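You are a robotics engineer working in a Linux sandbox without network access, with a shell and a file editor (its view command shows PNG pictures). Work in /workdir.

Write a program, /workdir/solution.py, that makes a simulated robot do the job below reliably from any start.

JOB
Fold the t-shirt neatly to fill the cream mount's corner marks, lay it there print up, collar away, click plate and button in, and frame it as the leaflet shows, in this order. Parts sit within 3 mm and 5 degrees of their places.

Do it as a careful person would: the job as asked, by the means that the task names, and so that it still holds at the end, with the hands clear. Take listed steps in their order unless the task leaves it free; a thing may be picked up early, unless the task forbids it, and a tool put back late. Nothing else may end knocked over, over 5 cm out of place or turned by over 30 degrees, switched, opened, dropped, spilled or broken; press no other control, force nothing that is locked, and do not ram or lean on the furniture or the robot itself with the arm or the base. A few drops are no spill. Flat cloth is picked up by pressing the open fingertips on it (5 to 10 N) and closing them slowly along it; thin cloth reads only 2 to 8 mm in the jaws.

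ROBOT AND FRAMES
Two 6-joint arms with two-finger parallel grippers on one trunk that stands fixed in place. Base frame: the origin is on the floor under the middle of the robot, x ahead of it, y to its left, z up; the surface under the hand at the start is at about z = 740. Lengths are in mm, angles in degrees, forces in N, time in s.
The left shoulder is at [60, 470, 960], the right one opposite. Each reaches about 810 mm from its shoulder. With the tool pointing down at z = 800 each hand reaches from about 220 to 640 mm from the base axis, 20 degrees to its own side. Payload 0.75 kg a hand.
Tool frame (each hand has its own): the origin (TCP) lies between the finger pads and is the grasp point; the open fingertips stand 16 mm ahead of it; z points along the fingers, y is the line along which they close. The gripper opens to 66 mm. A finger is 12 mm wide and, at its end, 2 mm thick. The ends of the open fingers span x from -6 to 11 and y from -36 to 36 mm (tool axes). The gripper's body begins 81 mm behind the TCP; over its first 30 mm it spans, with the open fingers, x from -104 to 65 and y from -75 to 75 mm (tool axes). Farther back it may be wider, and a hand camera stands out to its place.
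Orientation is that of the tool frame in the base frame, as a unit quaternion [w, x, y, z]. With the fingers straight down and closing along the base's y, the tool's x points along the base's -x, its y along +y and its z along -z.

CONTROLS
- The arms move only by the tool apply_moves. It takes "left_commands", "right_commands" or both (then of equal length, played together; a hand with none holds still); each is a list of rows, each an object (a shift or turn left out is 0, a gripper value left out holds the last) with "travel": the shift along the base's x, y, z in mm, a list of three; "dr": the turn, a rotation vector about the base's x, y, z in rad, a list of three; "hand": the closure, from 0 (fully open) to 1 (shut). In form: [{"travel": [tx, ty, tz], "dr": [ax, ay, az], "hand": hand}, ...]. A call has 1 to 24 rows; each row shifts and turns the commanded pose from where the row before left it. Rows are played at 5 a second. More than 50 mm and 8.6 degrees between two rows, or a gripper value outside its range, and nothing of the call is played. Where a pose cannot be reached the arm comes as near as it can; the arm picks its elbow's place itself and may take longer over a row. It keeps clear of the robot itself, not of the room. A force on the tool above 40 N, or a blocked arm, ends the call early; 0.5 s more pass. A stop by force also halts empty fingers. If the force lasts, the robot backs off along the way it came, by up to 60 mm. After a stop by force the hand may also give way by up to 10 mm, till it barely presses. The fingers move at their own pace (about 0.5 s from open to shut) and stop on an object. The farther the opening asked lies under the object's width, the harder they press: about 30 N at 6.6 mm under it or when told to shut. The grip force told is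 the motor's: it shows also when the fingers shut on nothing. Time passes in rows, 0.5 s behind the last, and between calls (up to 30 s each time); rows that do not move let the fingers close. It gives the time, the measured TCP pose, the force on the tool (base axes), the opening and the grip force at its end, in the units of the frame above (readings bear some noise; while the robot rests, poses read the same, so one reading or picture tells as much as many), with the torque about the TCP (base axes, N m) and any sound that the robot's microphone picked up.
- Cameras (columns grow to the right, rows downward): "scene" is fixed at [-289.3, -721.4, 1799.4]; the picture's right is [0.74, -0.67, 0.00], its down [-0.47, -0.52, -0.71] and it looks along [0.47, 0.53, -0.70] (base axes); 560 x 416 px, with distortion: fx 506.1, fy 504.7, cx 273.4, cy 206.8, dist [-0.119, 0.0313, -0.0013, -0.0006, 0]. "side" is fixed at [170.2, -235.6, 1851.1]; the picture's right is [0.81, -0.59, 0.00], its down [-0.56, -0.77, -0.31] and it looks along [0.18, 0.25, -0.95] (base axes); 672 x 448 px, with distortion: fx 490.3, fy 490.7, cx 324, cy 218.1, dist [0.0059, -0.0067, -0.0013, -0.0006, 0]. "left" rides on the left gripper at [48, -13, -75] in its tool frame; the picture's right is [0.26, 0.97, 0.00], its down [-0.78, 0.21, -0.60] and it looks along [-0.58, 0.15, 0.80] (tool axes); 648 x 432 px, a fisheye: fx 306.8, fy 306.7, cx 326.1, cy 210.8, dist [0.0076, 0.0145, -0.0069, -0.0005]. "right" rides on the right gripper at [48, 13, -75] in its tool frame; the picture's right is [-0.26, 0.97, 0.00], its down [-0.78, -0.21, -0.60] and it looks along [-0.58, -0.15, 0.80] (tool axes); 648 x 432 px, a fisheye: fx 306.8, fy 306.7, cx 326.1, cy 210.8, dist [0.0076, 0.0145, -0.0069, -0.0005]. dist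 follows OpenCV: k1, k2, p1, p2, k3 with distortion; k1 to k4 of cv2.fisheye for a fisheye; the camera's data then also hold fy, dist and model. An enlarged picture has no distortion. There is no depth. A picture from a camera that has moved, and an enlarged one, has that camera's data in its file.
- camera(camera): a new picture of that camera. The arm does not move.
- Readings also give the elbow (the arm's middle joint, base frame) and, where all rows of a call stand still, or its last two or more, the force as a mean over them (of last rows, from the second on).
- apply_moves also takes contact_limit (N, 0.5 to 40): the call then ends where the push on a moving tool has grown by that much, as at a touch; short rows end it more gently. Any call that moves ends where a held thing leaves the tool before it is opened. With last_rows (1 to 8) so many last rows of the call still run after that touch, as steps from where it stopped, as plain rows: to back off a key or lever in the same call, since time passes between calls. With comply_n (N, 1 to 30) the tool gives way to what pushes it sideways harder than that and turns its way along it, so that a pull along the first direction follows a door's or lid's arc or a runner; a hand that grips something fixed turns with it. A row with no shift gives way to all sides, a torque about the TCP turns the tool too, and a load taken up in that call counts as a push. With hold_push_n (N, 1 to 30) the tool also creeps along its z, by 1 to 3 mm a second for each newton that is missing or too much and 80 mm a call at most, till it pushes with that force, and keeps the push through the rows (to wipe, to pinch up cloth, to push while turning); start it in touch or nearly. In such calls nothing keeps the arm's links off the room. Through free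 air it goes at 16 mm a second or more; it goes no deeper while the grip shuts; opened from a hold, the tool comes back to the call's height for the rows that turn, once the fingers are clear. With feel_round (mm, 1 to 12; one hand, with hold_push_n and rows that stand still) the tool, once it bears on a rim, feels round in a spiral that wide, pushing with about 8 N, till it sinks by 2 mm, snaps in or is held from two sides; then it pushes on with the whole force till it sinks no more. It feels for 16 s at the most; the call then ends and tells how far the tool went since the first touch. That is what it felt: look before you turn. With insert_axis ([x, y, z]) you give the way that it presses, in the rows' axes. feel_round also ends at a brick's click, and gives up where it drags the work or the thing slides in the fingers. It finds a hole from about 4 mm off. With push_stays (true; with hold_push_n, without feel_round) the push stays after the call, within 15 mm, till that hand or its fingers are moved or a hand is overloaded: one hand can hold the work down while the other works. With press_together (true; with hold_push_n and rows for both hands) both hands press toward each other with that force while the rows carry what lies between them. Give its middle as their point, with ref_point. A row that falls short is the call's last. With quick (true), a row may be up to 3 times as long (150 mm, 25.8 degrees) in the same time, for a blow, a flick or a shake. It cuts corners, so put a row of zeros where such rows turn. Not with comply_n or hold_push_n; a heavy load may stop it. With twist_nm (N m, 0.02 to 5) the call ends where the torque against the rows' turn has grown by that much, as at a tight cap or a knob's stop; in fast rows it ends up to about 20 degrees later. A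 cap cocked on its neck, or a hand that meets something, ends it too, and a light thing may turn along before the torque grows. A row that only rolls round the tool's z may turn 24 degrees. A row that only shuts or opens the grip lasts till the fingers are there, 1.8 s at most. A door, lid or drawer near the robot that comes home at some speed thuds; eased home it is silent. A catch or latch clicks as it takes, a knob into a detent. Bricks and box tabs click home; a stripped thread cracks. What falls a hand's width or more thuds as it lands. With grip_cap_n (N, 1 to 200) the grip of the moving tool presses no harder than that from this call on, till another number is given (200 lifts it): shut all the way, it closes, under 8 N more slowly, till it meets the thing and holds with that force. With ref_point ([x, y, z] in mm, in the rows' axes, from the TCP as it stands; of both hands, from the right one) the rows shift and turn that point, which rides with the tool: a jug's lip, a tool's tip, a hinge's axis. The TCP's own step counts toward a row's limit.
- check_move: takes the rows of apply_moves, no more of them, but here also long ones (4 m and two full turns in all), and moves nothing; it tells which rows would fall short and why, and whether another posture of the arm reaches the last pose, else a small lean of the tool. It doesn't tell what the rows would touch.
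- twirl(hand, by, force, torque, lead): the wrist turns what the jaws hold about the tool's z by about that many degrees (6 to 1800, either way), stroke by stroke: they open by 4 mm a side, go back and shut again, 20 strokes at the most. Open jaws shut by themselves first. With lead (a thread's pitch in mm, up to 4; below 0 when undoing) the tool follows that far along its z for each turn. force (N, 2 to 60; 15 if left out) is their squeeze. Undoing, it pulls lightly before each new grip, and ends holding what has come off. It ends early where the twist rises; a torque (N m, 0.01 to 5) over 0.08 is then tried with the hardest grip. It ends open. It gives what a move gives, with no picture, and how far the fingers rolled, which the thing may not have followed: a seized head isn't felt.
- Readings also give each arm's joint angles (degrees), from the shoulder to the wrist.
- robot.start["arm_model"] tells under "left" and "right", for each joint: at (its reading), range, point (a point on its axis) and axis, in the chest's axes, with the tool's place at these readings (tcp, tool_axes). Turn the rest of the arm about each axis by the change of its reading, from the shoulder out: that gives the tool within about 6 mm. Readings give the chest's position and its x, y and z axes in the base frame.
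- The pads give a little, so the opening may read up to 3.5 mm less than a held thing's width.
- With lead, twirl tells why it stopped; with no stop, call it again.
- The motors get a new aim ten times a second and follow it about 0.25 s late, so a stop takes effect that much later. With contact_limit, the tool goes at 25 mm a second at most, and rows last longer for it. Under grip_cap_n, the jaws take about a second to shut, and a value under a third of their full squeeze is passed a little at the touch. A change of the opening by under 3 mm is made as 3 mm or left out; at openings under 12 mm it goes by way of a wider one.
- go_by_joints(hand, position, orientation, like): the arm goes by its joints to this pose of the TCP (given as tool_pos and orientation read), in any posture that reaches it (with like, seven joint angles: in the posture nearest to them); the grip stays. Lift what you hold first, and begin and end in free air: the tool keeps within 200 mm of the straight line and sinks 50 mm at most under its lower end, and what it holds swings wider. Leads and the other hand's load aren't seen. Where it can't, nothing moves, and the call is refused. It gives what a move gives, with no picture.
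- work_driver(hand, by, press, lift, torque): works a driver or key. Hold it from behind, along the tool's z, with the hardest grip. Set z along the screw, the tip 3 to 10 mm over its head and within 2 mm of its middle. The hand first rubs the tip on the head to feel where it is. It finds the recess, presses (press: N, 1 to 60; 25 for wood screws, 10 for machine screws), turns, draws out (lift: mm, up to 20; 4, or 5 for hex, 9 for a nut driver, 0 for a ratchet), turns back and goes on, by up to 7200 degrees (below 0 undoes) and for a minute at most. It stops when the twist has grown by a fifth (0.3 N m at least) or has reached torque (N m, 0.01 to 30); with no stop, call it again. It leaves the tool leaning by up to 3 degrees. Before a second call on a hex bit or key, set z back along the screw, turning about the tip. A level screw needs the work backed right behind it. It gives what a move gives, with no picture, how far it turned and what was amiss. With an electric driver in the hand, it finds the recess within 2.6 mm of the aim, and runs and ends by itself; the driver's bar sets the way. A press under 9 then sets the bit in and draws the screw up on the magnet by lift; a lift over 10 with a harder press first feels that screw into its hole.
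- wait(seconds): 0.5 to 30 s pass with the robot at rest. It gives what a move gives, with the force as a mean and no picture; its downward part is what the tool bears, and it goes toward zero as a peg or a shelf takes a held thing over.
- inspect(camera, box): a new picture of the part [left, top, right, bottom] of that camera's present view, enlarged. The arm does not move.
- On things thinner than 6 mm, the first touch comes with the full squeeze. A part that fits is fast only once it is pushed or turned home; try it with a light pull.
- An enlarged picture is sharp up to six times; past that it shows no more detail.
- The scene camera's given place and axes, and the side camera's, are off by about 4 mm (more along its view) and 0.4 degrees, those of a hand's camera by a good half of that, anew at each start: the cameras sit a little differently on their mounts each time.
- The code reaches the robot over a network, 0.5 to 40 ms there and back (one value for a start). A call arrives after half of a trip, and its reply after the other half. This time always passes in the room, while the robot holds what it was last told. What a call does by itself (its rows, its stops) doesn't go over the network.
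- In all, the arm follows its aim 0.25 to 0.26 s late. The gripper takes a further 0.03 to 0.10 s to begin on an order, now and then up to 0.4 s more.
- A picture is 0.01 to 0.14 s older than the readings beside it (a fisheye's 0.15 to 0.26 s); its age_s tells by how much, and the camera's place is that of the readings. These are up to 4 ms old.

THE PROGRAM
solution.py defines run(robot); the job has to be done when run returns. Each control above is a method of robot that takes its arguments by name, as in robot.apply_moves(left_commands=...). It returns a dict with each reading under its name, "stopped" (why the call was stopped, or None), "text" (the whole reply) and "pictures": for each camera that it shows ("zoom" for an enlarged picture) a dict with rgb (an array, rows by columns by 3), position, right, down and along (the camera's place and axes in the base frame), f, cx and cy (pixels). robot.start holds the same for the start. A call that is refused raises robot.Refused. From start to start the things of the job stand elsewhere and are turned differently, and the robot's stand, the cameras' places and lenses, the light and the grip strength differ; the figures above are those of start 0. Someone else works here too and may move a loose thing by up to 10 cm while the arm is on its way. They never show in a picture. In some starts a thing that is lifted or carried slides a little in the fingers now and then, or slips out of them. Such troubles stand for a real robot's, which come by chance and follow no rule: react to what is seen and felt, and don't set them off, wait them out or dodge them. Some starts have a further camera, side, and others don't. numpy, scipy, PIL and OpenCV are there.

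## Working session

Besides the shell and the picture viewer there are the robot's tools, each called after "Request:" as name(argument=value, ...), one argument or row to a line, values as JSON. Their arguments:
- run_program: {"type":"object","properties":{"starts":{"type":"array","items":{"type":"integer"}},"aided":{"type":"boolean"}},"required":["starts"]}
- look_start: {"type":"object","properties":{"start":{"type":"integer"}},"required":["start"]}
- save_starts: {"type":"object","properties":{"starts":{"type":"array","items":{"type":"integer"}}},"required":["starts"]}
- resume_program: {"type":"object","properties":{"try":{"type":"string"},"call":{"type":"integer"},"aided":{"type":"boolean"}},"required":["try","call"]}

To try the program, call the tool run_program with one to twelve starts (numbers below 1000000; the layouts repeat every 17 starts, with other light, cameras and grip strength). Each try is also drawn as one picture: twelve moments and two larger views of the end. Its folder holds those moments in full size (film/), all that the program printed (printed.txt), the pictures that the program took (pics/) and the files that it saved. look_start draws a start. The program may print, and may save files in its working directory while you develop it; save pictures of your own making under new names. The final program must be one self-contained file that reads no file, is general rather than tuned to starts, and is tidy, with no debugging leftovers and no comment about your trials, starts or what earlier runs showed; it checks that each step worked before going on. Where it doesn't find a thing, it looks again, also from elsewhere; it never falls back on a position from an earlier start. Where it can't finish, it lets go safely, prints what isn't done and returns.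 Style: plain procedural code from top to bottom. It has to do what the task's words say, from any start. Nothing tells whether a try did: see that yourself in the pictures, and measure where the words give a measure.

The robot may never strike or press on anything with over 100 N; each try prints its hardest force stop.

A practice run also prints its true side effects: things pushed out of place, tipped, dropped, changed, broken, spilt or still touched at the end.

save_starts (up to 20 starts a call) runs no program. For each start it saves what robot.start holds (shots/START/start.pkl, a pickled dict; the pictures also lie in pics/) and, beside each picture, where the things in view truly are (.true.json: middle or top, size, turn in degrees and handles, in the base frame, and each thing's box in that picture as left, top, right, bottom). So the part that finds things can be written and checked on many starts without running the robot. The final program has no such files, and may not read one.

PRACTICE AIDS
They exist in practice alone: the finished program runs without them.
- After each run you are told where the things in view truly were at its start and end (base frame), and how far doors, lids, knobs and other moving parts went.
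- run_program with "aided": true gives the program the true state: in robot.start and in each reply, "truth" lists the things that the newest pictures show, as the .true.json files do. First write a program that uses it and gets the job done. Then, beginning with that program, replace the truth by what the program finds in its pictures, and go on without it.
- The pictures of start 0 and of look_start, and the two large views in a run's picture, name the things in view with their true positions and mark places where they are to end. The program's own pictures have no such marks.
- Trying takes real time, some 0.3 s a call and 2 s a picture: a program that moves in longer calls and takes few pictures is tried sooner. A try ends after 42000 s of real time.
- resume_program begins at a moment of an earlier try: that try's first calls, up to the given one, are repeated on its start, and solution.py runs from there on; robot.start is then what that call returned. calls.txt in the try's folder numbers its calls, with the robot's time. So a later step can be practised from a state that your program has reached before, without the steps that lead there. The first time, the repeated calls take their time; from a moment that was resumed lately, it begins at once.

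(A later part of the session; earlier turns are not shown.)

```bash
cd /workdir; cat dev/p_4parts.py
```

```text
# ---------------------------------------------------------------- plate and button

HOLES = {'plate': [(-119, 20), (-119, -20)], 'button': [(119, 0)]}
PARKING = {'plate': [(-70, -215), (-30, -290)], 'button': [(40, -180), (0, -280)]}
WIDTH = {'plate': 20.0, 'button': 24.0}
SPOT = {'plate': spot_label, 'button': spot_button}
CARRY = PART_TOP + 30
PAD_MIDDLE = 3.5
YAWS = sorted(range(-150, 151, 15), key=abs)


def hold_of(hand, thing):
    """A thing's pose as it rides with the hand."""
    tip, R = pose(hand)
    return SimpleNamespace(top=(thing.top - tip) @ R, R=R.T @ thing.R)


def bring(hold, top, R):
    """Fingertips and attitude that give the held thing this pose."""
    Q = R @ hold.R.T
    return top - Q @ hold.top, Q


def carried(hand, hold):
    tip, R = pose(hand)
    return SimpleNamespace(top=tip + R @ hold.top, R=R @ hold.R)


def swing_to(hand, tip, R, opening=None):
    """Goes to a pose, turning the wrist the way round that its range allows."""
    start, Q = S.aim[hand]
    first, last = (nearest(angle_of(-each[:, 0]), bearing(hand, p), 360) for p, each in ((start, Q), (tip, R)))
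    halfway = [way((start + tip) / 2, attitude((first + last) / 2), opening)] if abs(last - first) > 120 else []
    return go(hand, *halfway, way(tip, R, opening))


def handiest(tip, attitudes):
    """The first of some attitudes in which the right hand reaches a point, or the nearest that it can do."""
    return within_reach('right', tip, max(attitudes, key=lambda R: min(spare_reach('right', tip, R), 14)))


def leaning(yaw, lean):
    return attitude(yaw, lean * heading(yaw))


def seat(name):
    """Where the part's top is when it sits in its holes."""
    return on_mount(*np.mean(HOLES[name], 0), BOARD + PART_HEIGHT)


def parking(name):
    """Where the part's top is when it stands on the table to the right of the mount, clear of the other one."""
    others = [place for other, place in S.seen.items() if other != name]
    return max((on_mount(x, y, PART_TOP) for x, y in PARKING[name]), key=lambda p: min([75] + [norm(p - each) for each in others]))


def look_for(name):
    """Outline of a part on or round the mount, or None. After the fixed cameras the right hand's looks too."""
    centres = [on_mount(-40, y, PART_TOP) for y in (-180, 200, 500)]
    for camera in fixed_cameras():
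        for centre in centres:
            line = SPOT[name](view(camera, centre, 220), centre, (200, 220))
            if line is not None:
                return line
    for centre in centres[:2]:
        outward = bearing('right', centre)
        go('right', way(level(centre - 50 * heading(outward), 980), attitude(outward), 66), way())
        line = SPOT[name](picture('right'), centre, 220)
        if line is not None:
            return line
    stand_back('right')
    return None


def close_look(name, near):
    """An enlarged picture of a part by the right hand's camera and the part's outline in it, or None."""
    c = picture('right')
    line = SPOT[name](c, near, 130, 0.6)
    if line is None:
        return None
    near = box_round(line).middle
    c = enlarged('right', c, near, 42)
    line = SPOT[name](c, near, 42, 0.25)
    return None if line is None else (c, line)


def sight_part(name, near):
    """Pose of a part that lies under the right hand, or None. Close over the mount, only the button's far rim shows well."""
    seen = close_look(name, near)
    if seen is None or name == 'plate':
        return seen and sight_plate(*seen)
    c, line = seen
    far = [heading(angle) for angle in angle_of(seat(name) - c['position']) + np.arange(-90, 91, 6)]
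    part = fit_button(c, tangent_planes(c, line, far), seat(name) - PART_HEIGHT / 2 * UP, np.eye(3), vec(20, 20, 2))
    return part if norm((part.top - seat(name))[:2]) < 3.5 and part.cost < 3 else sight_button(c, line)


def sight_held(name, hold):
    """The part's pose in the right hand, measured anew if it shows. The fingers hide the button's sides."""
    guess = carried('right', hold)
    seen = close_look(name, guess.top)
    if seen and name == 'button':
        ends = [pose('right')[1] @ heading(angle) for angle in np.r_[-40:41:5, 140:221:5]]
        part = fit_button(seen[0], tangent_planes(*seen, ends), middle_of(guess), guess.R, vec(9, 9, 1.5))
    else:
        part = seen and sight_plate(*seen)
    if not part or norm(part.top - guess.top) > 15:
        return hold
    say('held', name, hold.top, hold_of('right', part).top, np.degrees(rotvec(hold_of('right', part).R @ hold.R.T)), true_part(name, part))
    return hold_of('right', part)


def sight_from_side(hold):
    """How the button has turned between the right hand's fingers, seen by the left hand's camera too. None if it is lost."""
    place = level(parking('button'), CARRY - 6)
    toward = bearing('left', place)
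    stand = shoulder('left') + 540 * heading(toward)
    if not carry_part('button', place, attitude(toward)):
        return None
    go('left', way(level(stand, 710 + 0.45 * norm((place - stand)[:2])), leaning(toward, 12), 66), way())
    middle, R = middle_of(carried('right', hold)), pose('right')[1]
    views = []
    for hand, span, spreads in (('left', 65, vec(6, 6, 6)), ('right', 40, vec(9, 9, 3))):
        c = picture(hand)
        axes = square_to(c['position'], middle)
        c = enlarged(hand, c, middle, 32, axes)
        m = chart(c, middle, 30, 0.2, axes)
        lines = outlines(m, opened(closed(blue(m.rgb), 5), 15))
        ahead = unit(np.cross(R[:, 1], axes[:, 2]))
        ways = [turn(np.radians(angle) * axes[:, 2]) @ ahead * sign for angle in range(-span, span + 1, 5) for sign in (1, -1)]
        views += [(c, tangent_planes(c, line, ways), spreads) for line in lines[:1]]
    stand_back('left')
    if len(views) < 2:
        return hold
    fits = [[fit_button(c, normals, middle, R @ attitude() @ turn([0, angle, 0]), spreads) for c, normals, spreads in views]
            for angle in np.radians(np.arange(-180, 180, 1.5))]
    side, above = min(fits, key=lambda each: each[0].cost + each[1].cost / 2)
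    say('side', round(turned_by(hold)), round(turned_by(hold_of('right', above))), 'cost %.1f %.1f' % (side.cost, above.cost), side.top - above.top, hold_of('right', above).top, round(tilt_of(above)), true_part('button', above))
    return hold_of('right', above)


def turned_by(hold):
    """How far the hand has to lean forward to hold the button upright."""
    return angle_of(-hold.R[::-2, 2])


def grip_on(name, part):
    """Fingertips and attitude for a grip across the part, deeper on one that has tipped and leaning the way it has to come back."""
    outward, yaw, tilt = bearing('right', part.top), angle_of(np.cross(part.R[:, 1], UP)), tilt_of(part)
    tip = middle_of(part) - (7.5 if 20 < tilt < 140 else 4.5 if name == 'button' else 3.0) * UP
    if name == 'plate':
        R = handiest(tip, [attitude(nearest(yaw, outward), -np.clip(tilt - 8, 0, 30) * unit(level(part.R[:, 2], 0)))])
    else:
        lean = max(11 - 0.8 * tilt, -36 if norm(part.top - parking(name)) < 50 else -15)
        turns = [(outward + each, 1) for each in YAWS] if tilt < 20 or tilt > 140 else [(yaw, 1), (yaw + 180, -1)]
        R = handiest(tip, [leaning(each, sign * share * lean) for share in (1, 0.6, 0.3) for each, sign in turns
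                           if abs(nearest(each, outward, 360) - outward) < 160])
    return tip - PAD_MIDDLE * R[:, 0], R


def holds_part(name):
    return abs(gap('right') - WIDTH[name] + 1) < 3.5


def hover_over(name):
    """Brings the right hand over a part, following it if it is moved. Gives its pose, or None."""
    line = look_for(name)
    if line is None:
        return None
    top, yaw = long_way(line)
    part = SimpleNamespace(top=top, R=about_up(yaw))
    for _ in range(4):
        tip, R = grip_on(name, part)
        go('right', way(level(aim_of('right'), max(aim_of('right')[2], 820))))
        swing_to('right', tip - 70 * R[:, 2], R, 46)
        go('right', way())
        part = sight_part(name, part.top)
        if part is None:
            return None
        S.seen[name] = part.top
        say('part', name, part.top - S.mount, round(tilt_of(part)), round(angle_of(np.cross(part.R[:, 1], UP))), true_part(name, part))
        if norm(grip_on(name, part)[0] - tip) < 20 and np.degrees(norm(rotvec(grip_on(name, part)[1] @ R.T))) < 35:
            break
    return part


def take_part(name, part):
    """Picks a part up with the right hand. Gives its pose in the hand, or None."""
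    tip, R = grip_on(name, part)
    swing_to('right', tip - 48 * R[:, 2], R, WIDTH[name] + 13)
    home_in('right', tip - 19 * R[:, 2], R, 1.0)
    go('right', way(aim_of('right') + 19 * R[:, 2], speed=45), way())
    say('down', (tip_of('right') - tip) @ R, tip_of('right')[2].round(1), np.degrees(R[:2, 2]))
    go('right', way(opening=0), way(rows=4))
    hold = hold_of('right', part)
    if holds_part(name):
        go('right', way(aim_of('right') + 12 * UP, speed=40), way(level(aim_of('right'), CARRY), speed=100), way())
    if holds_part(name):
        return sight_from_side(hold) if name == 'button' else sight_held(name, hold)
    say('MISSED', gap('right'))
    go('right', way(opening=45), way(aim_of('right') + 60 * UP))
    return None


def standing(name, hold, place, yaws):
    """Fingertips and attitude that stand the held part at a place, or turn it as far upright as the hand can lean."""
    if name == 'plate':
        R = handiest(place, [about_up(yaw) @ hold.R.T for yaw in yaws])
    else:
        R = handiest(place, [leaning(bearing('right', place) + yaw, np.clip(turned_by(hold), -36, 40)) for yaw in YAWS])
    axis = R @ hold.R[:, 2]
    below = max(WIDTH[name] / 2 * norm(axis[:2]) + PART_HEIGHT / 2 * abs(axis[2]), (PART_HEIGHT / 2 + PEG) * axis[2])
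    return place + (below - PART_HEIGHT - PEG) * UP - R @ middle_of(hold), R


def carry_part(name, tip, R):
    """Carries the held part over to a pose, round the shirt or above it. False if it is lost on the way."""
    height = max(CARRY, tip[2]) + 14 * (aim_of('right')[1] > S.mount[1] + 150)
    return (go('right', way(level(aim_of('right'), height))) and swing_to('right', level(tip, height), R)
            and go('right', way(tip), way()) and holds_part(name))


def leave_part(name):
    go('right', way(opening=WIDTH[name] + 2), way(opening=WIDTH[name] + 11, rows=2), way(),
       way(aim_of('right') + 14 * UP, speed=60), way(aim_of('right') + 48 * UP, speed=120), way(opening=40))


def put_down(name, hold):
    """Stands the held part on the table, to the right of the mount."""
    place = parking(name)
    tip, R = standing(name, hold, place, [nearest(bearing('right', place), angle_of(carried('right', hold).R[:, 0]))])
    if carry_part(name, tip + 15 * UP, R):
        home_in('right', tip + 4 * UP, R, 2)
        go('right', way(aim_of('right') - 6 * UP, speed=15), way(rows=2))
        say('stood', (tip_of('right') - tip), np.degrees(R[:2, 2]))
    leave_part(name)


def park_part(name):
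    """Sees to it that a part stands upright, out of the shirt's way. False if it is not to be seen."""
    for _ in range(9):
        part = hover_over(name)
        x, y, _ = part.top - S.mount if part else (0, 0, 0)
        clear = part and (tilt_of(part) < 15 or name == 'plate') and (y < -170 or y < -108 and x < -90)
        hold = part and not clear and take_part(name, part)
        if hold:
            put_down(name, hold)
        elif holds_part(name):
            leave_part(name)
        stand_back('right')
        if clear or not part:
            return bool(part)
    raise Stuck('the %s could not be put aside' % name)


def peck(tip, R):
    """Presses the held part lightly down at a place. Gives the height that the fingertips come to."""
    home_in('right', tip + 3.5 * UP, R)
    at = tip_of('right')
    go('right', way(aim_of('right') - 3.5 * UP, speed=18), way(aim_of('right') - 9 * UP, push=2, rows=3), way(push=2))
    say('try', (at - S.goal)[:2], tip_of('right') - S.goal, S.clicks)
    return tip_of('right')[2]


def well_held(name, hold):
    """Whether the part's pegs point along the fingers and stand out far enough for setting it in."""
    return abs(hold.R[1, 2]) < 0.14 and -14 < turned_by(hold) < 32 and hold.top[2] > -12.5


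def set_in(name, hold):
    """Feels the held part's pegs into their holes and leaves it there. False if they did not go in."""
    place = seat(name) + PEG * UP
    for _ in range(2):
        tip, R = standing(name, hold, place, [-90])
        hole = max((on_mount(*each) for each in HOLES[name]), key=lambda each: each @ R[:, 0])
        if not carry_part(name, tip + level(hole - place - 41 * R[:, 0], 24 if S.shirt_laid else 10), R):
            return False
        hold, seen = sight_held(name, hold), find_hole(picture('right'), hole)
        say('hole', None if seen is None else (seen - hole)[:2], np.degrees(R[:2, 2]))
        tip, R = standing(name, hold, place if seen is None else place + seen - hole, [-90])
        S.goal = tip.copy()
        go('right', way(tip + 20 * UP, R))
        heights = [peck(tip + vec(0, 7, 0), R)]
        for radius, count in ((0, 1), (1.4, 6), (2.7, 12)):
            for angle in np.arange(count) * 360 / count:
                board = np.median(heights[-3:])
                heights.append(peck(level(tip, board + 0.5) + radius * heading(angle), R))
                if not holds_part(name):
                    return False
                if heights[-1] < board - 2.9:
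                    go('right', way(tip_of('right')))
                    leave_part(name)
                    return True
    return False


def sits_in(name):
    """Where the part's top is, if the right hand's camera shows it upright in its holes; else None."""
    place = seat(name)
    part = sight_part(name, place)
    say('placed', name, part and (part.top - place, round(tilt_of(part), 1), round(angle_of(part.R[:, 0]), 1), round(getattr(part, 'cost', 0), 1), true_part(name, part)))
    if part and norm((part.top - place)[:2]) < 3.5 and part.top[2] < place[2] + 4.5 and tilt_of(part) < 14:
        return level(part.top, place[2])
    return None


def press_home(top, clicks):
    """Presses on a part with the shut fingertips, harder each time, till it has clicked."""
    R = S.aim['right'][1]
    tip = top - PAD_MIDDLE * level(R[:, 0], 0)
    for push in (17, 23, 29):
        go('right', way(tip + 16 * UP, opening=0))
        home_in('right', tip + 6 * UP, R, 1.5)
        go('right', way(aim_of('right') - 6 * UP, speed=30), way(push=push, rows=5), way(push=push, rows=3), way(rows=2))
        say('pressed', push, tip_of('right') - tip, S.clicks - clicks)
        if S.clicks > clicks:
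            break
    go('right', way(tip + 20 * UP, speed=100), way(tip + 45 * UP, opening=40), way())


def click_in(name):
    for _ in range(10):
        clicks, part = S.clicks, hover_over(name)
        hold = part and take_part(name, part)
        top = sits_in(name) if hold and well_held(name, hold) and set_in(name, hold) else None
        if top is not None:
            press_home(top, clicks)
            if S.clicks > clicks and sits_in(name) is not None:
                return stand_back('right')
        elif hold and holds_part(name):
            put_down(name, hold)
        stand_back('right')
    raise Stuck('the %s did not click in' % name)
```

```bash
cd /workdir; cat dev/p_5frame.py dev/p_6shirt.py
```

```text
# ---------------------------------------------------------------- the frame

def frame_grip(hand, frame):
    """Where and how to grip a long wall, so that the hand faces ahead once that wall is on its own side."""
    sides = [sign * frame.R[:, 1] for sign in (1, -1)]
    out = min(sides, key=lambda side: abs(norm((frame.top + FRAME[1] * side - shoulder(hand))[:2]) - 400) - 300 * SIDE[hand] * side[1])
    return frame.top + (FRAME[1] - FRAME_WALL / 2) * out - 22 * UP, attitude(angle_of(out) - 90 * SIDE[hand]), out


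def holds_frame(hand):
    return abs(gap(hand) - FRAME_WALL) < 4


def take_frame(hand, frame):
    """Grips the frame by a long wall. Gives its pose in the hand, its second axis toward that wall; or None."""
    tip, R, out = frame_grip(hand, frame)
    go(hand, way(level(aim_of(hand), max(aim_of(hand)[2], 870))))
    swing_to(hand, tip + 70 * UP, R, 44)
    frame = find_frame(frame)
    if norm(frame_grip(hand, frame)[0] - tip) > 8:
        return None
    go(hand, way(tip + 35 * UP, opening=30 if norm((tip - S.mount)[:2]) < 160 else 44))
    settle(hand, within=2.5, degrees=1.5)
    if not (go(hand, way(tip, speed=100), way(), way(opening=0, rows=3), way()) and holds_frame(hand)):
        return None
    frame = lying_frame(fixed_cameras()[0], frame) or frame
    say('frame', hand, frame.top, round(angle_of(frame.R[:, 0]), 1), round(tilt_of(frame), 1))
    if frame.R[:, 1] @ out < 0:
        frame.R = frame.R @ about_up(180)
    return hold_of(hand, frame)


def square_for(hand):
    """The frame's axes with its long walls along x and the held one on the hand's own side."""
    return about_up(90 - 90 * SIDE[hand])


def carry_frame(hand, hold, middle, lift):
    """Carries the held frame to above a place and turns it square. False if that went wrong."""
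    now = carried(hand, hold)
    first = angle_of(now.R[:, 0])
    last = nearest(angle_of(square_for(hand)[:, 0]), first, 360)
    ways = [way(*bring(hold, level(now.top, FRAME_TOP + lift), about_up(first)), speed=120)]
    for s in np.linspace(0, 1, 3 + int(abs(last - first) / 12))[1:]:
        top = level(now.top + s * (2 - s) * (middle - now.top), FRAME_TOP + lift)
        ways.append(way(*bring(hold, top, about_up(first + s * s * (last - first))), speed=150))
    return go(hand, *ways, way()) and holds_frame(hand)


def leave_frame(hand):
    go(hand, way(), way(opening=max(S.opening[hand], 26), rows=2), way(), way(aim_of(hand) + 30 * UP, speed=80))
    stand_back(hand)


def shift_frame(frame, middle):
    """Moves the frame to another place on the table with the left hand."""
    hold = take_frame('left', frame)
    if hold:
        carry_frame('left', hold, middle, 22)
        now = carried('left', hold)
        if holds_frame('left'):
            tip, R = bring(hold, level(now.top, FRAME_TOP), about_up(angle_of(now.R[:, 0])))
            go('left', way(tip + 10 * UP, R, speed=150), way(tip - 2 * UP, speed=50))
    leave_frame('left')


def lower_frame(hold):
    """Lines the held frame up with the mount by sight and lets it down round it, feeling about if it catches."""
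    def at(lift, shift=0 * UP, **options):
        return way(*bring(hold, on_mount(0, 0, FRAME_TOP + lift) + shift, square_for('right')), **options)

    for lift in (50, 30, 16):
        go('right', at(lift, speed=80))
        settle('right', within=1, degrees=0.4)
        if not holds_frame('right'):
            return
        seen = sight_frame(fixed_cameras(), carried('right', hold), HELD)
        say('air', lift, seen and (seen.top - S.mount, seen.top - carried('right', hold).top, np.degrees(rotvec(seen.R @ square_for('right').T))))
        hold = hold_of('right', seen) if seen else hold
    go('right', at(14, speed=80))
    settle('right', within=0.7, degrees=0.3, rounds=5)
    go('right', at(-2, speed=30), way())
    for radius in (2.5, 5):
        say('down', carried('right', hold).top - S.mount, np.degrees(rotvec(carried('right', hold).R @ square_for('right').T)))
        if carried('right', hold).top[2] < FRAME_TOP + 3.5:
            break
        go('right', *[at(1, radius * heading(angle), rows=2) for angle in range(0, 361, 45)], at(-2, rows=2), way())


def frame_sits(frame):
    say('sits', frame.top - S.mount, round(tilt_of(frame), 1), round(nearest(angle_of(frame.R[:, 0]), 0), 1))
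    return norm((frame.top - S.mount)[:2]) < 4.5 and frame.top[2] < FRAME_TOP + 3.2 and abs(nearest(angle_of(frame.R[:, 0]), 0)) < 3


def set_frame():
    """Sets the frame round the mount; the left hand brings it within the right one's reach first."""
    relay, near = vec(min(S.mount[0] - 10, 490), max(S.mount[1] + 235, 0), 0), None
    for _ in range(9):
        frame = find_frame(near)
        if frame_sits(frame):
            return
        near = None
        if norm((frame_grip('right', frame)[0] - shoulder('right'))[:2]) > 600:
            shift_frame(frame, relay)
            continue
        hold = take_frame('right', frame)
        if hold and carry_frame('right', hold, S.mount, 68):
            lower_frame(hold)
            near = SimpleNamespace(top=on_mount(0, 0, FRAME_TOP), R=np.eye(3))
        leave_frame('right')
    raise Stuck('the frame does not sit round the mount')


# ---------------------------------------------------------------- seeing the shirt

def cloth(m):
    """Mask of the shirt on a chart; in sunlight parts of its yellow are bleached."""
    off = m.points - S.mount
    beside_mount = (abs(off[..., :2]) > MOUNT + 20).any(-1) & (off[..., 0] < 180)
    bleached = (m.rgb[..., 0] >= 250) & (m.rgb[..., 1] >= 235) & (beside_mount | (m.rgb[..., 1] >= 245) & (m.rgb[..., 2] < 190))
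    mask = opened(closed(yellow(m.rgb) | bleached, 3), 7 / m.step)
    patches = cv2.connectedComponents(mask.astype(np.uint8))[1]
    return mask & (np.bincount(patches.ravel(), opened(yellow(m.rgb), 3).ravel()) * m.step ** 2 > 700)[patches]


def find_shirt(centre, half=240, step=1.0):
    """The shirt's outline and area. Where an arm hides it from the overhead camera, the other camera fills in."""
    for _ in range(2):
        mask, hidden = False, True
        for name in fixed_cameras():
            m = chart(view(name, centre, np.max(half)), centre, half, step)
            mask = mask | hidden & cloth(m)
            hidden = opened(~mask & ~green(m.rgb) & (m.rgb.max(-1) < 125), 25 / step)
            if not (hidden & (cv2.dilate(mask.astype(np.uint8), disc(12 / step)) > 0)).any() and mask.any():
                break
        lines = [line for line in outlines(m, closed(mask, 5 / step)) if area(line) > 8000]
        if lines:
            return SimpleNamespace(line=lines[0], area=area(lines[0]))
        stand_back(*HANDS)
        half = np.max(half) + 150
    raise Stuck('the shirt was not found')


def along(polygon, step=3.0):
    """Points along a closed, level polygon."""
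    polygon = np.c_[polygon, np.zeros(len(polygon))]
    return np.vstack([np.linspace(a, b, int(norm(b - a) / step) + 1, endpoint=False) for a, b in zip(polygon, np.roll(polygon, -1, 0))])


def fit_shape(line, model, guesses):
    """Origin and axes at which a model's points fit an outline best, and how far they lie off it."""
    tree, fits = cKDTree(line), []
    for origin, R in guesses:
        for _ in range(30):
            misses, index = tree.query(origin + model @ R.T)
            weights = 1 / (1 + (misses / 8) ** 2)
            a, b = np.average(model, 0, weights), np.average(line[index], 0, weights)
            H = (line[index] - b).T @ ((model - a) * weights[:, None])
            R = about_up(angle_of((H[0, 0] + H[1, 1], H[1, 0] - H[0, 1])))
            origin = b - R @ a
        fits.append(SimpleNamespace(origin=origin, R=R, misses=misses))
    return min(fits, key=lambda fit: np.minimum(fit.misses, 25).mean())


def centred(line, model, yaws):
    return [(line.mean(0) - about_up(yaw) @ model.mean(0), about_up(yaw)) for yaw in yaws]


def farthest(line, near, direction, within=30):
    """The outline's tip in a direction, among its points near a place."""
    distance = np.linalg.norm((line - near)[:, :2], axis=1)
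    points = line[distance < max(within, distance.min() + 5)]
    reach = points @ unit(direction)
    return points[reach > reach.max() - 1.5].mean(0)


def mirrored(half):
    return np.vstack([half, (half * (1, -1))[::-1]])


HEAP = along(vec([0, 2], [-24, -36], [-22, -59], [55, -148], [96, -156], [127, -151], [171, -107], [180, -60], [171, 1],
                 [134, -1], [62, -13], [36, -24]))
FLAT = along(mirrored(vec([0, 126], [198, 130], [200, 156], [260, 156], [290, 140], [345, 42], [332, 18])))


def find_heap():
    """The heap's pose, the hem corner that sticks out of it and its sleeve tip."""
    S.watched = find_shirt(on_mount(-20, 300, TABLE + 5), (200, 320), 2.0).line.mean(0)
    stand_back(*HANDS)
    line = find_shirt(S.watched, 170).line
    heap = fit_shape(line, HEAP, centred(line, HEAP, range(0, 360, 20)))
    heap.line, heap.yaw = line, angle_of(heap.R[:, 0])
    heap.corner = level(farthest(line, heap.origin, heap.R @ heading(130)))
    heap.sleeve = level(farthest(line, on_shirt(heap, 180, 0), heap.R @ heading(50), 45))
    say('heap', heap.origin, round(heap.yaw, 1), (heap.corner - heap.origin) @ heap.R, (heap.sleeve - heap.origin) @ heap.R, np.percentile(heap.misses, [50, 90]))
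    return heap


def has_moved(heap):
    """Whether cloth shows well outside the outline that the heap had."""
    m = chart(view(fixed_cameras()[0], heap.line.mean(0), 220), heap.line.mean(0), 220, 2.0)
    before = heap.line[:, :2].astype(np.float32)
    line = np.vstack([heap.line] + [each for each in outlines(m, cloth(m)) if area(each) > 3000])
    outside = [cv2.pointPolygonTest(before, (float(x), float(y)), True) < -10 for x, y, _ in line[::3]]
    say('moved', sum(outside))
    return sum(outside) > 8


def on_shirt(shirt, s, d, z=TABLE):
    return level(shirt.origin + shirt.R @ vec(s, d, 0), z)


def side_edge(shirt, s, side):
    """How far from the middle line the shirt's edge lies on one side, this far from the hem."""
    local = (shirt.line - shirt.origin) @ shirt.R
    off = abs(local[:, 0] - s)
    return (side * local[off < off.min() + 6, 1]).max()


def fold_zone():
    return vec(S.edge + 170, S.lane, TABLE + 5)


def find_laid():
    """The shirt as it lies spread out, face down."""
    shirt = find_shirt(fold_zone())
    vars(shirt).update(vars(fit_shape(shirt.line, FLAT, centred(shirt.line, FLAT, (-20, 0, 20)))))
    say('flat', shirt.origin, round(angle_of(shirt.R[:, 0]), 1), round(shirt.area), np.percentile(shirt.misses, [50, 90, 100]), edges(shirt))
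    return shirt


def hem_corner(shirt, side):
    """How far from the hem and from the middle line the hem's corner on one side lies."""
    s, d, _ = (farthest(shirt.line, on_shirt(shirt, 0, side * 126), shirt.R @ vec(-1, side, 0), 45) - shirt.origin) @ shirt.R
    return s, side * d


def find_packet(centre, toward):
    shirt = find_shirt(centre, 170)
    packet = box_round(shirt.line, toward)
    say('packet', packet.middle - centre, 'yaw %.1f size %.0f %.0f fill %.2f' % (packet.yaw, packet.length, packet.width, shirt.area / packet.length / packet.width))
    return packet
```

```bash
cd /workdir; cat dev/p_7fold.py dev/p_8run.py dev/devtools.py
```

```text
# ---------------------------------------------------------------- handling cloth

def level_grip(hand, point, yaw):
    """An attitude near this yaw that reaches a point with both fingertips level."""
    outward = bearing(hand, point)
    for share in np.linspace(0, 1, 7):
        turned = yaw + share * (nearest(outward, yaw) - yaw)
        for lean in range(0, 46 if share == 1 else 21, 2):
            R = attitude(turned, lean * heading(nearest(turned, outward)))
            if spare_reach(hand, point, R) > 12:
                return R
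    return R


def holds_cloth(*hands):
    return all(0.8 < gap(h) < 20 for h in hands)


def touching(point, R, opening):
    """Where the fingertips' middle is when their lowest corner rests on a point."""
    rise = max(3 * R[2, 0], -8.7 * R[2, 0]) + opening / 2 * abs(R[2, 1])
    return point + rise * UP - level(R[:, 0], 0) * (3 - 12 * np.clip(R[2, 0], -0.33, 0.33))


def pinch(spots, opening=30, thickness=3, push=7):
    """Pinches up cloth. spots gives by hand a point on the surface under it, an attitude and the way into the cloth."""
    for attempt in range(3):
        def tips(width, rise, **options):
            return {h: way(touching(point + 4 * attempt * inward, R, width) + rise * UP, R, width, **options)
                    for h, (point, R, inward) in spots.items()}

        move([tips(opening, 30 if attempt else 90), tips(opening, thickness + 12)])
        settle(*spots, within=2.5, degrees=1.5, rounds=2)
        move([tips(opening, thickness / 2, rows=2), tips(opening, thickness / 2, push=push - 1, rows=2),
              tips(0, thickness / 3, push=push, rows=4), tips(0, thickness / 3, push=push - 1, rows=2)])
        say('pinch', [(h, aim_of(h), tip_of(h) - aim_of(h), round(force(h)[2]), gap(h)) for h in spots])
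        move([{h: way(tip_of(h) + 16 * UP, rows=2) for h in spots}])
        spots = {h: spot for h, spot in spots.items() if not holds_cloth(h)}
        if not spots:
            return True
        push += 2
    return False


def release(*hands, opening=30, away=None):
    """Opens the fingers and draws them out of the cloth."""
    away = away or {h: 0 * UP for h in hands}
    move([{h: way() for h in hands}, {h: way(opening=opening) for h in hands},
          {h: way(aim_of(h) + away[h] - 30 * S.aim[h][1][:, 2], speed=100) for h in hands}])


def swing(ends, heights, pointed=0.0, n=8, speed=140, attitudes=None):
    """Carries what the hands hold over to their ends, in arcs that are round or more pointed."""
    starts = {h: S.aim[h] for h in ends}
    legs = []
    for t in np.linspace(0, np.pi, n + 1)[1:]:
        s = (1 - np.cos(t)) / 2
        rise = (1 - pointed) * np.sin(t) + pointed * (1 - abs(2 * s - 1))
        legs.append({h: way(tip + s * (ends[h] - tip) + rise * heights[h] * UP,
                            turn(s * rotvec((attitudes or {}).get(h, R) @ R.T)) @ R, speed=speed) for h, (tip, R) in starts.items()})
    return move(legs)


def draw_heap(heap):
    """Drags the heap by its sleeve tip, off what lies under it and till the left hand can reach its hem corner."""
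    shift = next((shift for shift in np.arange(60, 400, 10)[:, None] * heading(100)
                  if norm((heap.corner + shift - shoulder('left'))[:2]) < 640), 150 * heading(130))
    point = heap.sleeve + heap.R @ vec(-10, -14, 0)
    end = level(point + shift + 40 * unit(shift), TABLE + 14)
    hand = min(HANDS, key=lambda h: max(norm((each - shoulder(h))[:2]) for each in (point, end)))
    if pinch({hand: (point, level_grip(hand, point, nearest(heap.yaw + 45, bearing(hand, point))), heading(heap.yaw - 130))}, 26):
        go(hand, way(end, speed=150))
    release(hand)
    stand_back(hand)


def scooping(point, inward):
    """An attitude of the right hand with its outer finger well below the inner one, so that it gets under an edge."""
    leant = [within_reach('right', point, attitude(angle_of(inward) - 90, side * inward)) for side in range(30, -1, -5)]
    R = next((each for each in leant if spare_reach('right', point, each) > 8 and each[2, 2] < -0.64), leant[-1])
    return next((each for each in (R @ about_up(spin) for spin in range(40)) if each[2, 1] > 0.45), R @ about_up(40))


def take_hem(heap):
    """Takes the hem corner that sticks out of the heap in the left hand, and the one on its top in the right."""
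    corner = heap.corner + heap.R @ vec(10, -9, 0)
    R = level_grip('left', corner, heap.yaw - 65)
    go('left', way(corner + 90 * UP, R, 36))
    if has_moved(heap) or not pinch({'left': (corner, R, heading(heap.yaw - 50))}, 36):
        return False
    go('left', way(corner + 25 * UP + 15 * heading(heap.yaw + 117), attitude(heap.yaw - 60, 38 * heading(heap.yaw - 62))))
    inward = heading(heap.yaw + 73)
    for first, last, z, opening in V['scoops']:
        start, end = (on_shirt(heap, 70.5, -140, z) + inset * inward for inset in (first, last))
        R = scooping(end, inward)
        go('right', way(start + 70 * UP - 20 * inward, R, opening), way(start + 35 * UP))
        settle('right', within=2, degrees=2, rounds=2)
        go('right', way(start, speed=80), way(end), way(opening=0, rows=3), way(rows=2))
        say('scoop', (first, last, z, opening), tip_of('right') - aim_of('right'), gap('right'))
        go('right', way(end + 50 * UP))
        say('hem', gap('left'), gap('right'))
        if holds_cloth('right'):
            break
    return holds_cloth(*HANDS)


def lay_out():
    """Lifts the shirt by its hem corners and lays it toward the robot, so that it lies face down, collar away."""
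    def both(x, z, width=122, lean=20, speed=240):
        return [way(vec(S.edge + x, S.lane + SIDE[h] * width, z), attitude(0, (lean, -SIDE[h] * lean)), speed=speed) for h in HANDS]

    return go_both(both(147, 950, 90), both(177, 1130), both(292, 1100), both(302, 1070), both(217, 950, lean=12),
                   both(127, 840, lean=4), both(27, 765, lean=0), both(12, 752, lean=0, speed=60))


def spread_shirt():
    """Gives the shirt as it lies flat, face down and collar away, with nothing else in its way."""
    for _ in range(3):
        if take_hem(clear_way()):
            break
        release(*HANDS)
        stand_back(*HANDS)
    else:
        raise Stuck('the hem could not be taken')
    say('caught', caught())
    S.watched = fold_zone()
    lay_out()
    release(*HANDS, opening=24)
    stand_back(*HANDS)
    shirt = find_laid()
    if np.percentile(shirt.misses, 90) > 15:
        raise Stuck('the shirt does not lie flat')
    return shirt


def fold_in(shirt, side, grips, inset):
    """Folds the shirt's edge on one side inward. grips tells by hand how far from the hem and from the middle it is taken."""
    yaw, inward = angle_of(shirt.R[:, 0]), -side * shirt.R[:, 1]
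    spots, ends, heights = {}, {}, {}
    for h, (s, d) in grips.items():
        point = on_shirt(shirt, s, side * d)
        spots[h] = (point, level_grip(h, point, yaw - side * 15 * (s > 100)), inward)
        ends[h] = on_shirt(shirt, s + V['ahead'] * (s > 100) - V['back'] * (s < 100), side * (2 * V['fold'] - d + inset), TABLE + V['land_z'])
        heights[h] = V['arc'] * 2 * (d - V['fold'])
    if pinch(spots, V['open']):
        swing(ends, heights, n=6)
    release(*grips, opening=22, away={h: 6 * inward for h in grips})
    stand_back(*grips)
    shirt.line = find_shirt(fold_zone()).line
    say('edges', grips, edges(shirt))


def fold_sides(shirt):
    """Folds each side in, the nearer hand at the sleeve and the other at the hem, then mends what still sticks out."""
    for near, far in (HANDS, HANDS[::-1]):
        side = SIDE[near]
        s, d = hem_corner(shirt, side)
        sleeve, hem = (V['sleeve'], side_edge(shirt, V['sleeve'], side) - V['in']), (s + 14, d - 11)
        if V['two']:
            fold_in(shirt, side, {near: sleeve, far: hem}, 0)
        else:
            fold_in(shirt, side, {near: hem}, 0)
            fold_in(shirt, side, {near: (V['sleeve'], side_edge(shirt, V['sleeve'], side) - V['in'])}, 0)
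    for h in 2 * HANDS:
        d, s = max((side_edge(shirt, s, SIDE[h]), s) for s in range(14, 310, 8))
        if d > V['fold'] + 22:
            fold_in(shirt, SIDE[h], {h: (s, d - 7)}, -10)


def fold_in_half(shirt):
    """Folds the collar end over onto the hem, a shoulder in each hand."""
    spots, ends, attitudes = {}, {}, {}
    offset = {s: (side_edge(shirt, s, 1) - side_edge(shirt, s, -1)) / 2 for s in (20, V['s'])}
    for h in HANDS:
        s, d = V['s'], SIDE[h] * (side_edge(shirt, V['s'], SIDE[h]) - V['inset'])
        point = on_shirt(shirt, s, d)
        outward = bearing(h, point)
        spots[h] = (point, within_reach(h, point - 15 * UP, attitude(outward, 14 * heading(outward))), -shirt.R @ unit(vec(1, SIDE[h], 0)))
        ends[h] = on_shirt(shirt, V['land'] - s, d + SIDE[h] * V['taut'] + offset[20] - offset[V['s']], TABLE + V['low'])
        attitudes[h] = attitude(-SIDE[h] * V['yaw'], (0, -SIDE[h] * V['apart']))
    if pinch(spots, V['shoulder'], 8):
        swing(ends, {h: V['height'] for h in HANDS}, 1, 10, 180, attitudes)
    release(*HANDS, opening=26, away={h: shirt.R @ vec(-6, 4 * SIDE[h], 0) for h in HANDS})
    stand_back(*HANDS)


def fold_shirt():
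    shirt = spread_shirt()
    fold_sides(shirt)
    fold_in_half(shirt)
    return find_packet(on_shirt(shirt, 85, 0, TABLE + 9), 0)


def tow(axle, goal):
    """Waypoints that lead the packet, which trails the hand like a cart, round two bends till it faces the robot."""
    last = V['bend']
    far = goal[0] + last
    first = min(axle[1] - goal[1] - last, far - axle[0])
    return [way(vec(far - radius, y, TABLE + V['tow']) + radius * heading(angle + 90) + V['trail'] * heading(angle),
                attitude(angle + 88), speed=140)
            for radius, y, start in ((first, axle[1] - first, 0), (last, goal[1] + last, -90)) for angle in np.linspace(start, start - 90, 13)]


def tow_to_mount(packet):
    ahead = heading(packet.yaw)
    point = level(packet.middle + (packet.length / 2 - 8) * ahead)
    if pinch({'right': (point, level_grip('right', point, packet.yaw + 90), -ahead)}, 36, 12):
        end = on_mount(8 - packet.length / 2, 0, BOARD + 10)
        go('right', *tow(point - vec(V['trail'], 0, 0), end + vec(V['trail'] + 8, 0, 0)), way(end, attitude(-90), speed=60))
    release('right', opening=36)
    stand_back('right')


def nudge(packet):
    """Slides the packet to the middle of the marks and turns it square, under the spread fingertips."""
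    start, end = level(packet.middle, BOARD + 11), on_mount(0, 0, BOARD + 11)
    R = level_grip('right', start, V['nudge_yaw'])
    go('right', way(start + 70 * UP, R, 66), way(start + 25 * UP))
    settle('right', within=2)
    go('right', way(start, speed=60), way(push=V['nudge'], rows=2),
       way(end, about_up(-packet.yaw) @ R, push=V['nudge'], rows=5), way(push=V['nudge'], rows=2))
    say('nudged', tip_of('right') - aim_of('right'))
    go('right', way(end + 50 * UP, speed=100))
    stand_back('right')


def lay_on_mount(packet):
    S.watched = S.mount
    tow_to_mount(packet)
    S.shirt_laid = True
    for _ in range(3):
        packet = find_packet(on_mount(0, 0, BOARD + 9), 0)
        say('laid', laid())
        if norm((packet.middle - S.mount)[:2]) < 4 and abs(packet.yaw) < 2:
            break
        if norm((packet.middle - S.mount)[:2]) > 50:
            raise Stuck('the shirt did not get to the mount')
        if _ < 2:
            nudge(packet)


def clear_way():
    """Moves frame, plate and button from where the shirt is to be folded. Gives the heap, ready to be taken."""
    S.edge, S.lane = max(S.mount[0] - 225, 255), np.clip(0, S.mount[1] + 240, S.mount[1] + 420)
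    for _ in range(5):
        frame = find_frame()
        if frame.top[1] - abs(frame.R[1, :2]) @ FRAME > S.lane + 175:
            break
        shift_frame(frame, vec(S.mount[0] - 30, min(S.lane + 330, S.mount[1] + 715), 0))
    else:
        raise Stuck('the frame could not be moved out of the way')
    for _ in range(4):
        parked, heap = all([park_part(name) for name in HOLES]), find_heap()
        if parked and norm((heap.corner - shoulder('left'))[:2]) < 665:
            return heap
        draw_heap(heap)
    raise Stuck('plate or button was not found')


# ---------------------------------------------------------------- the job

def let_go():
    """Sets down whatever the hands still hold and takes them out of the way."""
    for h in HANDS:
        if S.opening[h] == 0 and gap(h) > 0.8:
            go(h, way(level(aim_of(h), TABLE + 10), speed=100), contact_limit=8)
        go(h, way(opening=max(gap(h) + 12, 30), rows=3))
    stand_back(*HANDS)


def run(given):
    begin(given)
    to_do = ['fold the shirt', 'lay it on the mount', 'click the plate in', 'click the button in', 'set the frame']
    try:
        calibrate()
        packet = fold_shirt()
        to_do.pop(0)
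        lay_on_mount(packet)
        to_do.pop(0)
        for name in ('plate', 'button'):
            click_in(name)
            to_do.pop(0)
        set_frame()
        print('Done.')
    except (Stuck, robot.Refused) as trouble:
        print('Not done: %s (%s).' % (', '.join(to_do), trouble))
        let_go()


# ---- development harness
import pickle, time, os, sys, glob, copy, json
class Logged:
    def __init__(s, r, n=0):
        s.r, s.n, s.start, s.Refused = r, n, r.start, r.Refused
        s.t0 = time.time(); s.pending = False
        s.log = open('log.txt', 'w')
    def flush(s):
        if s.pending:
            os.makedirs('state', exist_ok=True)
            pickle.dump({**vars(S), **s.after}, open('state/%d.pkl' % s.n, 'wb'))
    def __getattr__(s, name):
        f = getattr(s.r, name)
        def call(**k):
            s.flush()
            t = time.time(); rep = f(**k); s.n += 1; s.pending = True
            s.after = copy.deepcopy({k: getattr(S, k) for k in ('sent', 'aim', 'opening', 'sense', 'reading', 'push')})
            s.after['_fix'] = [(h, not rep['stopped']) for h in HANDS if h + '_commands' in k]
            o = {a: (len(b) if a.endswith('commands') else b) for a, b in k.items()}
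            line = '#%d %s %s real %.1f/%.0f' % (s.n, name, o, time.time() - t, time.time() - s.t0)
            if 'time_s' in rep:
                line += ' t=%.1f' % rep['time_s']
                for h in HANDS:
                    if h + '_commands' in k or name == 'wait':
                        S.now.update({a: b for a, b in rep.items() if a != 'pictures'}); line += ' | %s %s e%s F%s g%.1f' % (h[0], tip_of(h).round().astype(int).tolist(), (tip_of(h) - aim_of(h)).round(1).tolist(), [round(f) for f in rep[h + '_contact_force']], rep[h + '_finger_gap'])
                extra = [l for l in rep['text'].split('\n') if not l.startswith(('time_s', 'left_', 'right_', 'chest')) and 'joints allow' not in l and not l.startswith('stops so far') or 'stopped' in l]
                line += ' ' + str(extra) if extra else ''
            if rep.get('stopped'): line += ' STOP ' + str(rep['stopped'])
            s.log.write(line + '\n'); s.log.flush()
            os.makedirs('shots', exist_ok=True)
            for c, p in rep.get('pictures', {}).items():
                q = dict(p); q['rgb'] = cv2.imencode('.jpg', p['rgb'][:, :, ::-1], [cv2.IMWRITE_JPEG_QUALITY, 97])[1]
                pickle.dump({'cam': q, 'name': k.get('camera'), 'zoom': c == 'zoom', 'now': {a: b for a, b in S.now.items() if a not in ('text', 'arm_model')}, 'truth': rep.get('truth'), 'S': {a: b for a, b in vars(S).items() if a not in ('now', 'truth')}}, open('shots/%d.pkl' % s.n, 'wb'))
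            if name == 'inspect':
                fr = sys._getframe(1); names = []
                while fr: names.append(fr.f_code.co_name); fr = fr.f_back
                tag = next(n for n in names if n not in ('enlarged', 'view', 'find_shirt', 'close_look', 'lying_frame', 'sight_frame') and n[0] != '<')
                if tag not in ('look_for', 'calibrate', 'snap'): keep(tag.replace('_', '') + ('' if k['camera'] != 'scene' else '2'), rep['pictures']['zoom'])
            if rep.get('truth'): S.truth = {**getattr(S, 'truth', {}), **{t['name'].split()[-1]: t for t in rep['truth']}}
            return rep
        return call
def say(*a):
    robot.log.write(' '.join(str(x) for x in a) + '\n'); robot.log.flush()
def dev_begin(r, run=None, call=0, state=None):
    global robot
    np.set_printoptions(precision=1, suppress=True, linewidth=200)
    if run is None:
        begin(Logged(r))
    else:
        robot = Logged(r, call)
        vars(S).update(pickle.load(open('/workdir/runs/%s/state/%d.pkl' % (run, state or call), 'rb')))
        vars(S).setdefault('clicks', 0); vars(S).setdefault('seen', {}); vars(S).setdefault('shirt_laid', False); vars(S).setdefault('watched', S.mount)
        for h, keep_aim in vars(S).pop('_fix'): take_stand(h, keep_aim)
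    if r.start.get('truth'): S.truth = {**getattr(S, 'truth', {}), **{t['name'].split()[-1]: t for t in r.start['truth']}}
def keep(name, c):
    cv2.imwrite('v_%03d_%s.png' % (robot.n, name), c['rgb'][:, :, ::-1]); return c
def snap(name, centre=(460, 30, 745), half=230, cam=None):
    return keep(name, view(cam or fixed_cameras()[0], vec(*centre), half))
def shirt():
    t = S.truth['t-shirt']; say('shirt', {k: t.get(k) for k in ('centre', 'own_corners', 'neck', 'lies_open', 'top_z')}); return t
def edges(shirt): return [[round(side_edge(shirt, s, side)) for s in (15, 100, 180, 255, 310)] for side in (1, -1)]
def caught():
    snap('held', aim_of('right'), 150)
    if not hasattr(S, 'truth'): return
    own = vec(*S.truth['t-shirt']['own_corners']); return own[0] - tip_of('right'), own[3] - tip_of('right'), own[1] - tip_of('left')
def laid():
    snap('oblique', S.mount, 140, fixed_cameras()[-1])
    if not hasattr(S, 'truth'): return
    t = S.truth['t-shirt']; return (vec(*t['corners']) - S.mount)[:, :2].round().tolist(), vec(*t['neck']) - S.mount, t['top_z']
def main(r, *steps):
    try:
        for step in steps: step()
        say('FINISHED')
    except Stuck as e: say('STUCK', e); print('STUCK', e)
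    except Exception:
        import traceback; say('CRASH', traceback.format_exc()); print('CRASH')
def rigid(): main(robot, lambda: click_in('plate'), lambda: click_in('button'), set_frame)
def start_no(): return int(os.getcwd().split('start')[-1].split('_')[0])
def run_no(): return int(os.path.basename(os.getcwd()).split('_')[0])
def layout_truth():
    th = {}
    for f in glob.glob('/workdir/shots/%d/pics/*.true.json' % (start_no() % 17)):
        for t in json.load(open(f))['things']: th[t['name'].split()[-1]] = t
    S.truth = {**th, **getattr(S, 'truth', {})}
def done(): robot.flush()
def angles(hand, p, R):
    e, w, spare = posture(hand, p, R); az = bearing(hand, w); o = heading(az)
    up = np.degrees(np.arctan2((e - shoulder(hand)) @ o, (e - shoulder(hand))[2])); fore = np.arctan2((w - e) @ o, (w - e)[2])
    roll, pitch, spin = Rotation.from_matrix((about_up(az) @ turn([0, fore, 0])).T @ R).as_euler('ZYZ', degrees=True)
    return vec(az, up - ELBOW_SET, np.degrees(fore) - up + ELBOW_SET, roll, pitch, spin, spare)
def body_points(tip, R, opening):
    op = opening / 2; P = []
    for lo, hi in (((-25, -77, -100), (25, 77, -65)), ((-110, -27, -135), (-45, 27, -92)), ((42, -25, -92), (67, 25, -68)), ((-35, -35, -230), (35, 35, -100)), ((-27, -op - 26, -62), (27, op + 26, -50)), ((-6, -op - 2, 14), (8, op + 2, 16))):
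        P.append(np.stack(np.meshgrid(*[np.linspace(a, b, max(2, int((b - a) / 14) + 1)) for a, b in zip(lo, hi)]), -1).reshape(-1, 3))
    return np.vstack(P) @ R.T + tip - TIP * R[:, 2]
_plan = plan
def plan(legs):
    from scipy.spatial import cKDTree
    steps = _plan(legs); worst = 999; told = set()
    for i, st in enumerate(steps):
        for h, (tip, R, g, _) in st.items():
            q = angles(h, tip - TIP * R[:, 2], R)
            if h not in told and not (q[6] > -1 and 12 < q[4] < 125 and abs(q[5]) < 173 and abs(q[3]) < 100 and q[2] < 172): say('UNREACHABLE', h, i, tip, q); told.add(h)
        both = [(st.get(h) or (*S.aim[h], S.opening[h]))[:3] for h in HANDS]
        if norm(both[0][0] - both[1][0]) < 330:
            d = cKDTree(body_points(*both[0])).query(body_points(*both[1]))[0].min()
            if d < worst: worst, k = d, i
    if worst < 22: say('CLOSE', round(worst), 'row', k)
    return steps
def true_part(name, part):
    t = getattr(S, 'truth', {}).get(name)
    if not t: return ''
    MT={0:(410,-247),1:(510,-248),2:(510,-348),3:(460,-198),4:(510,-448),5:(460,-298),6:(460,-298),7:(460,-298),8:(460,-498),9:(510,-248),10:(510,-248),11:(510,-248),12:(460,-198),13:(460,-298),14:(560,-398),15:(460,-298),16:(510,-248)}
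    return 'TRUE tilt %d err %s' % (t['tilt'], part.top - 8.5 * part.R[:, 2] - (vec(*t['centre']) + S.mount - vec(*MT[start_no() % 17], BOARD)))
```

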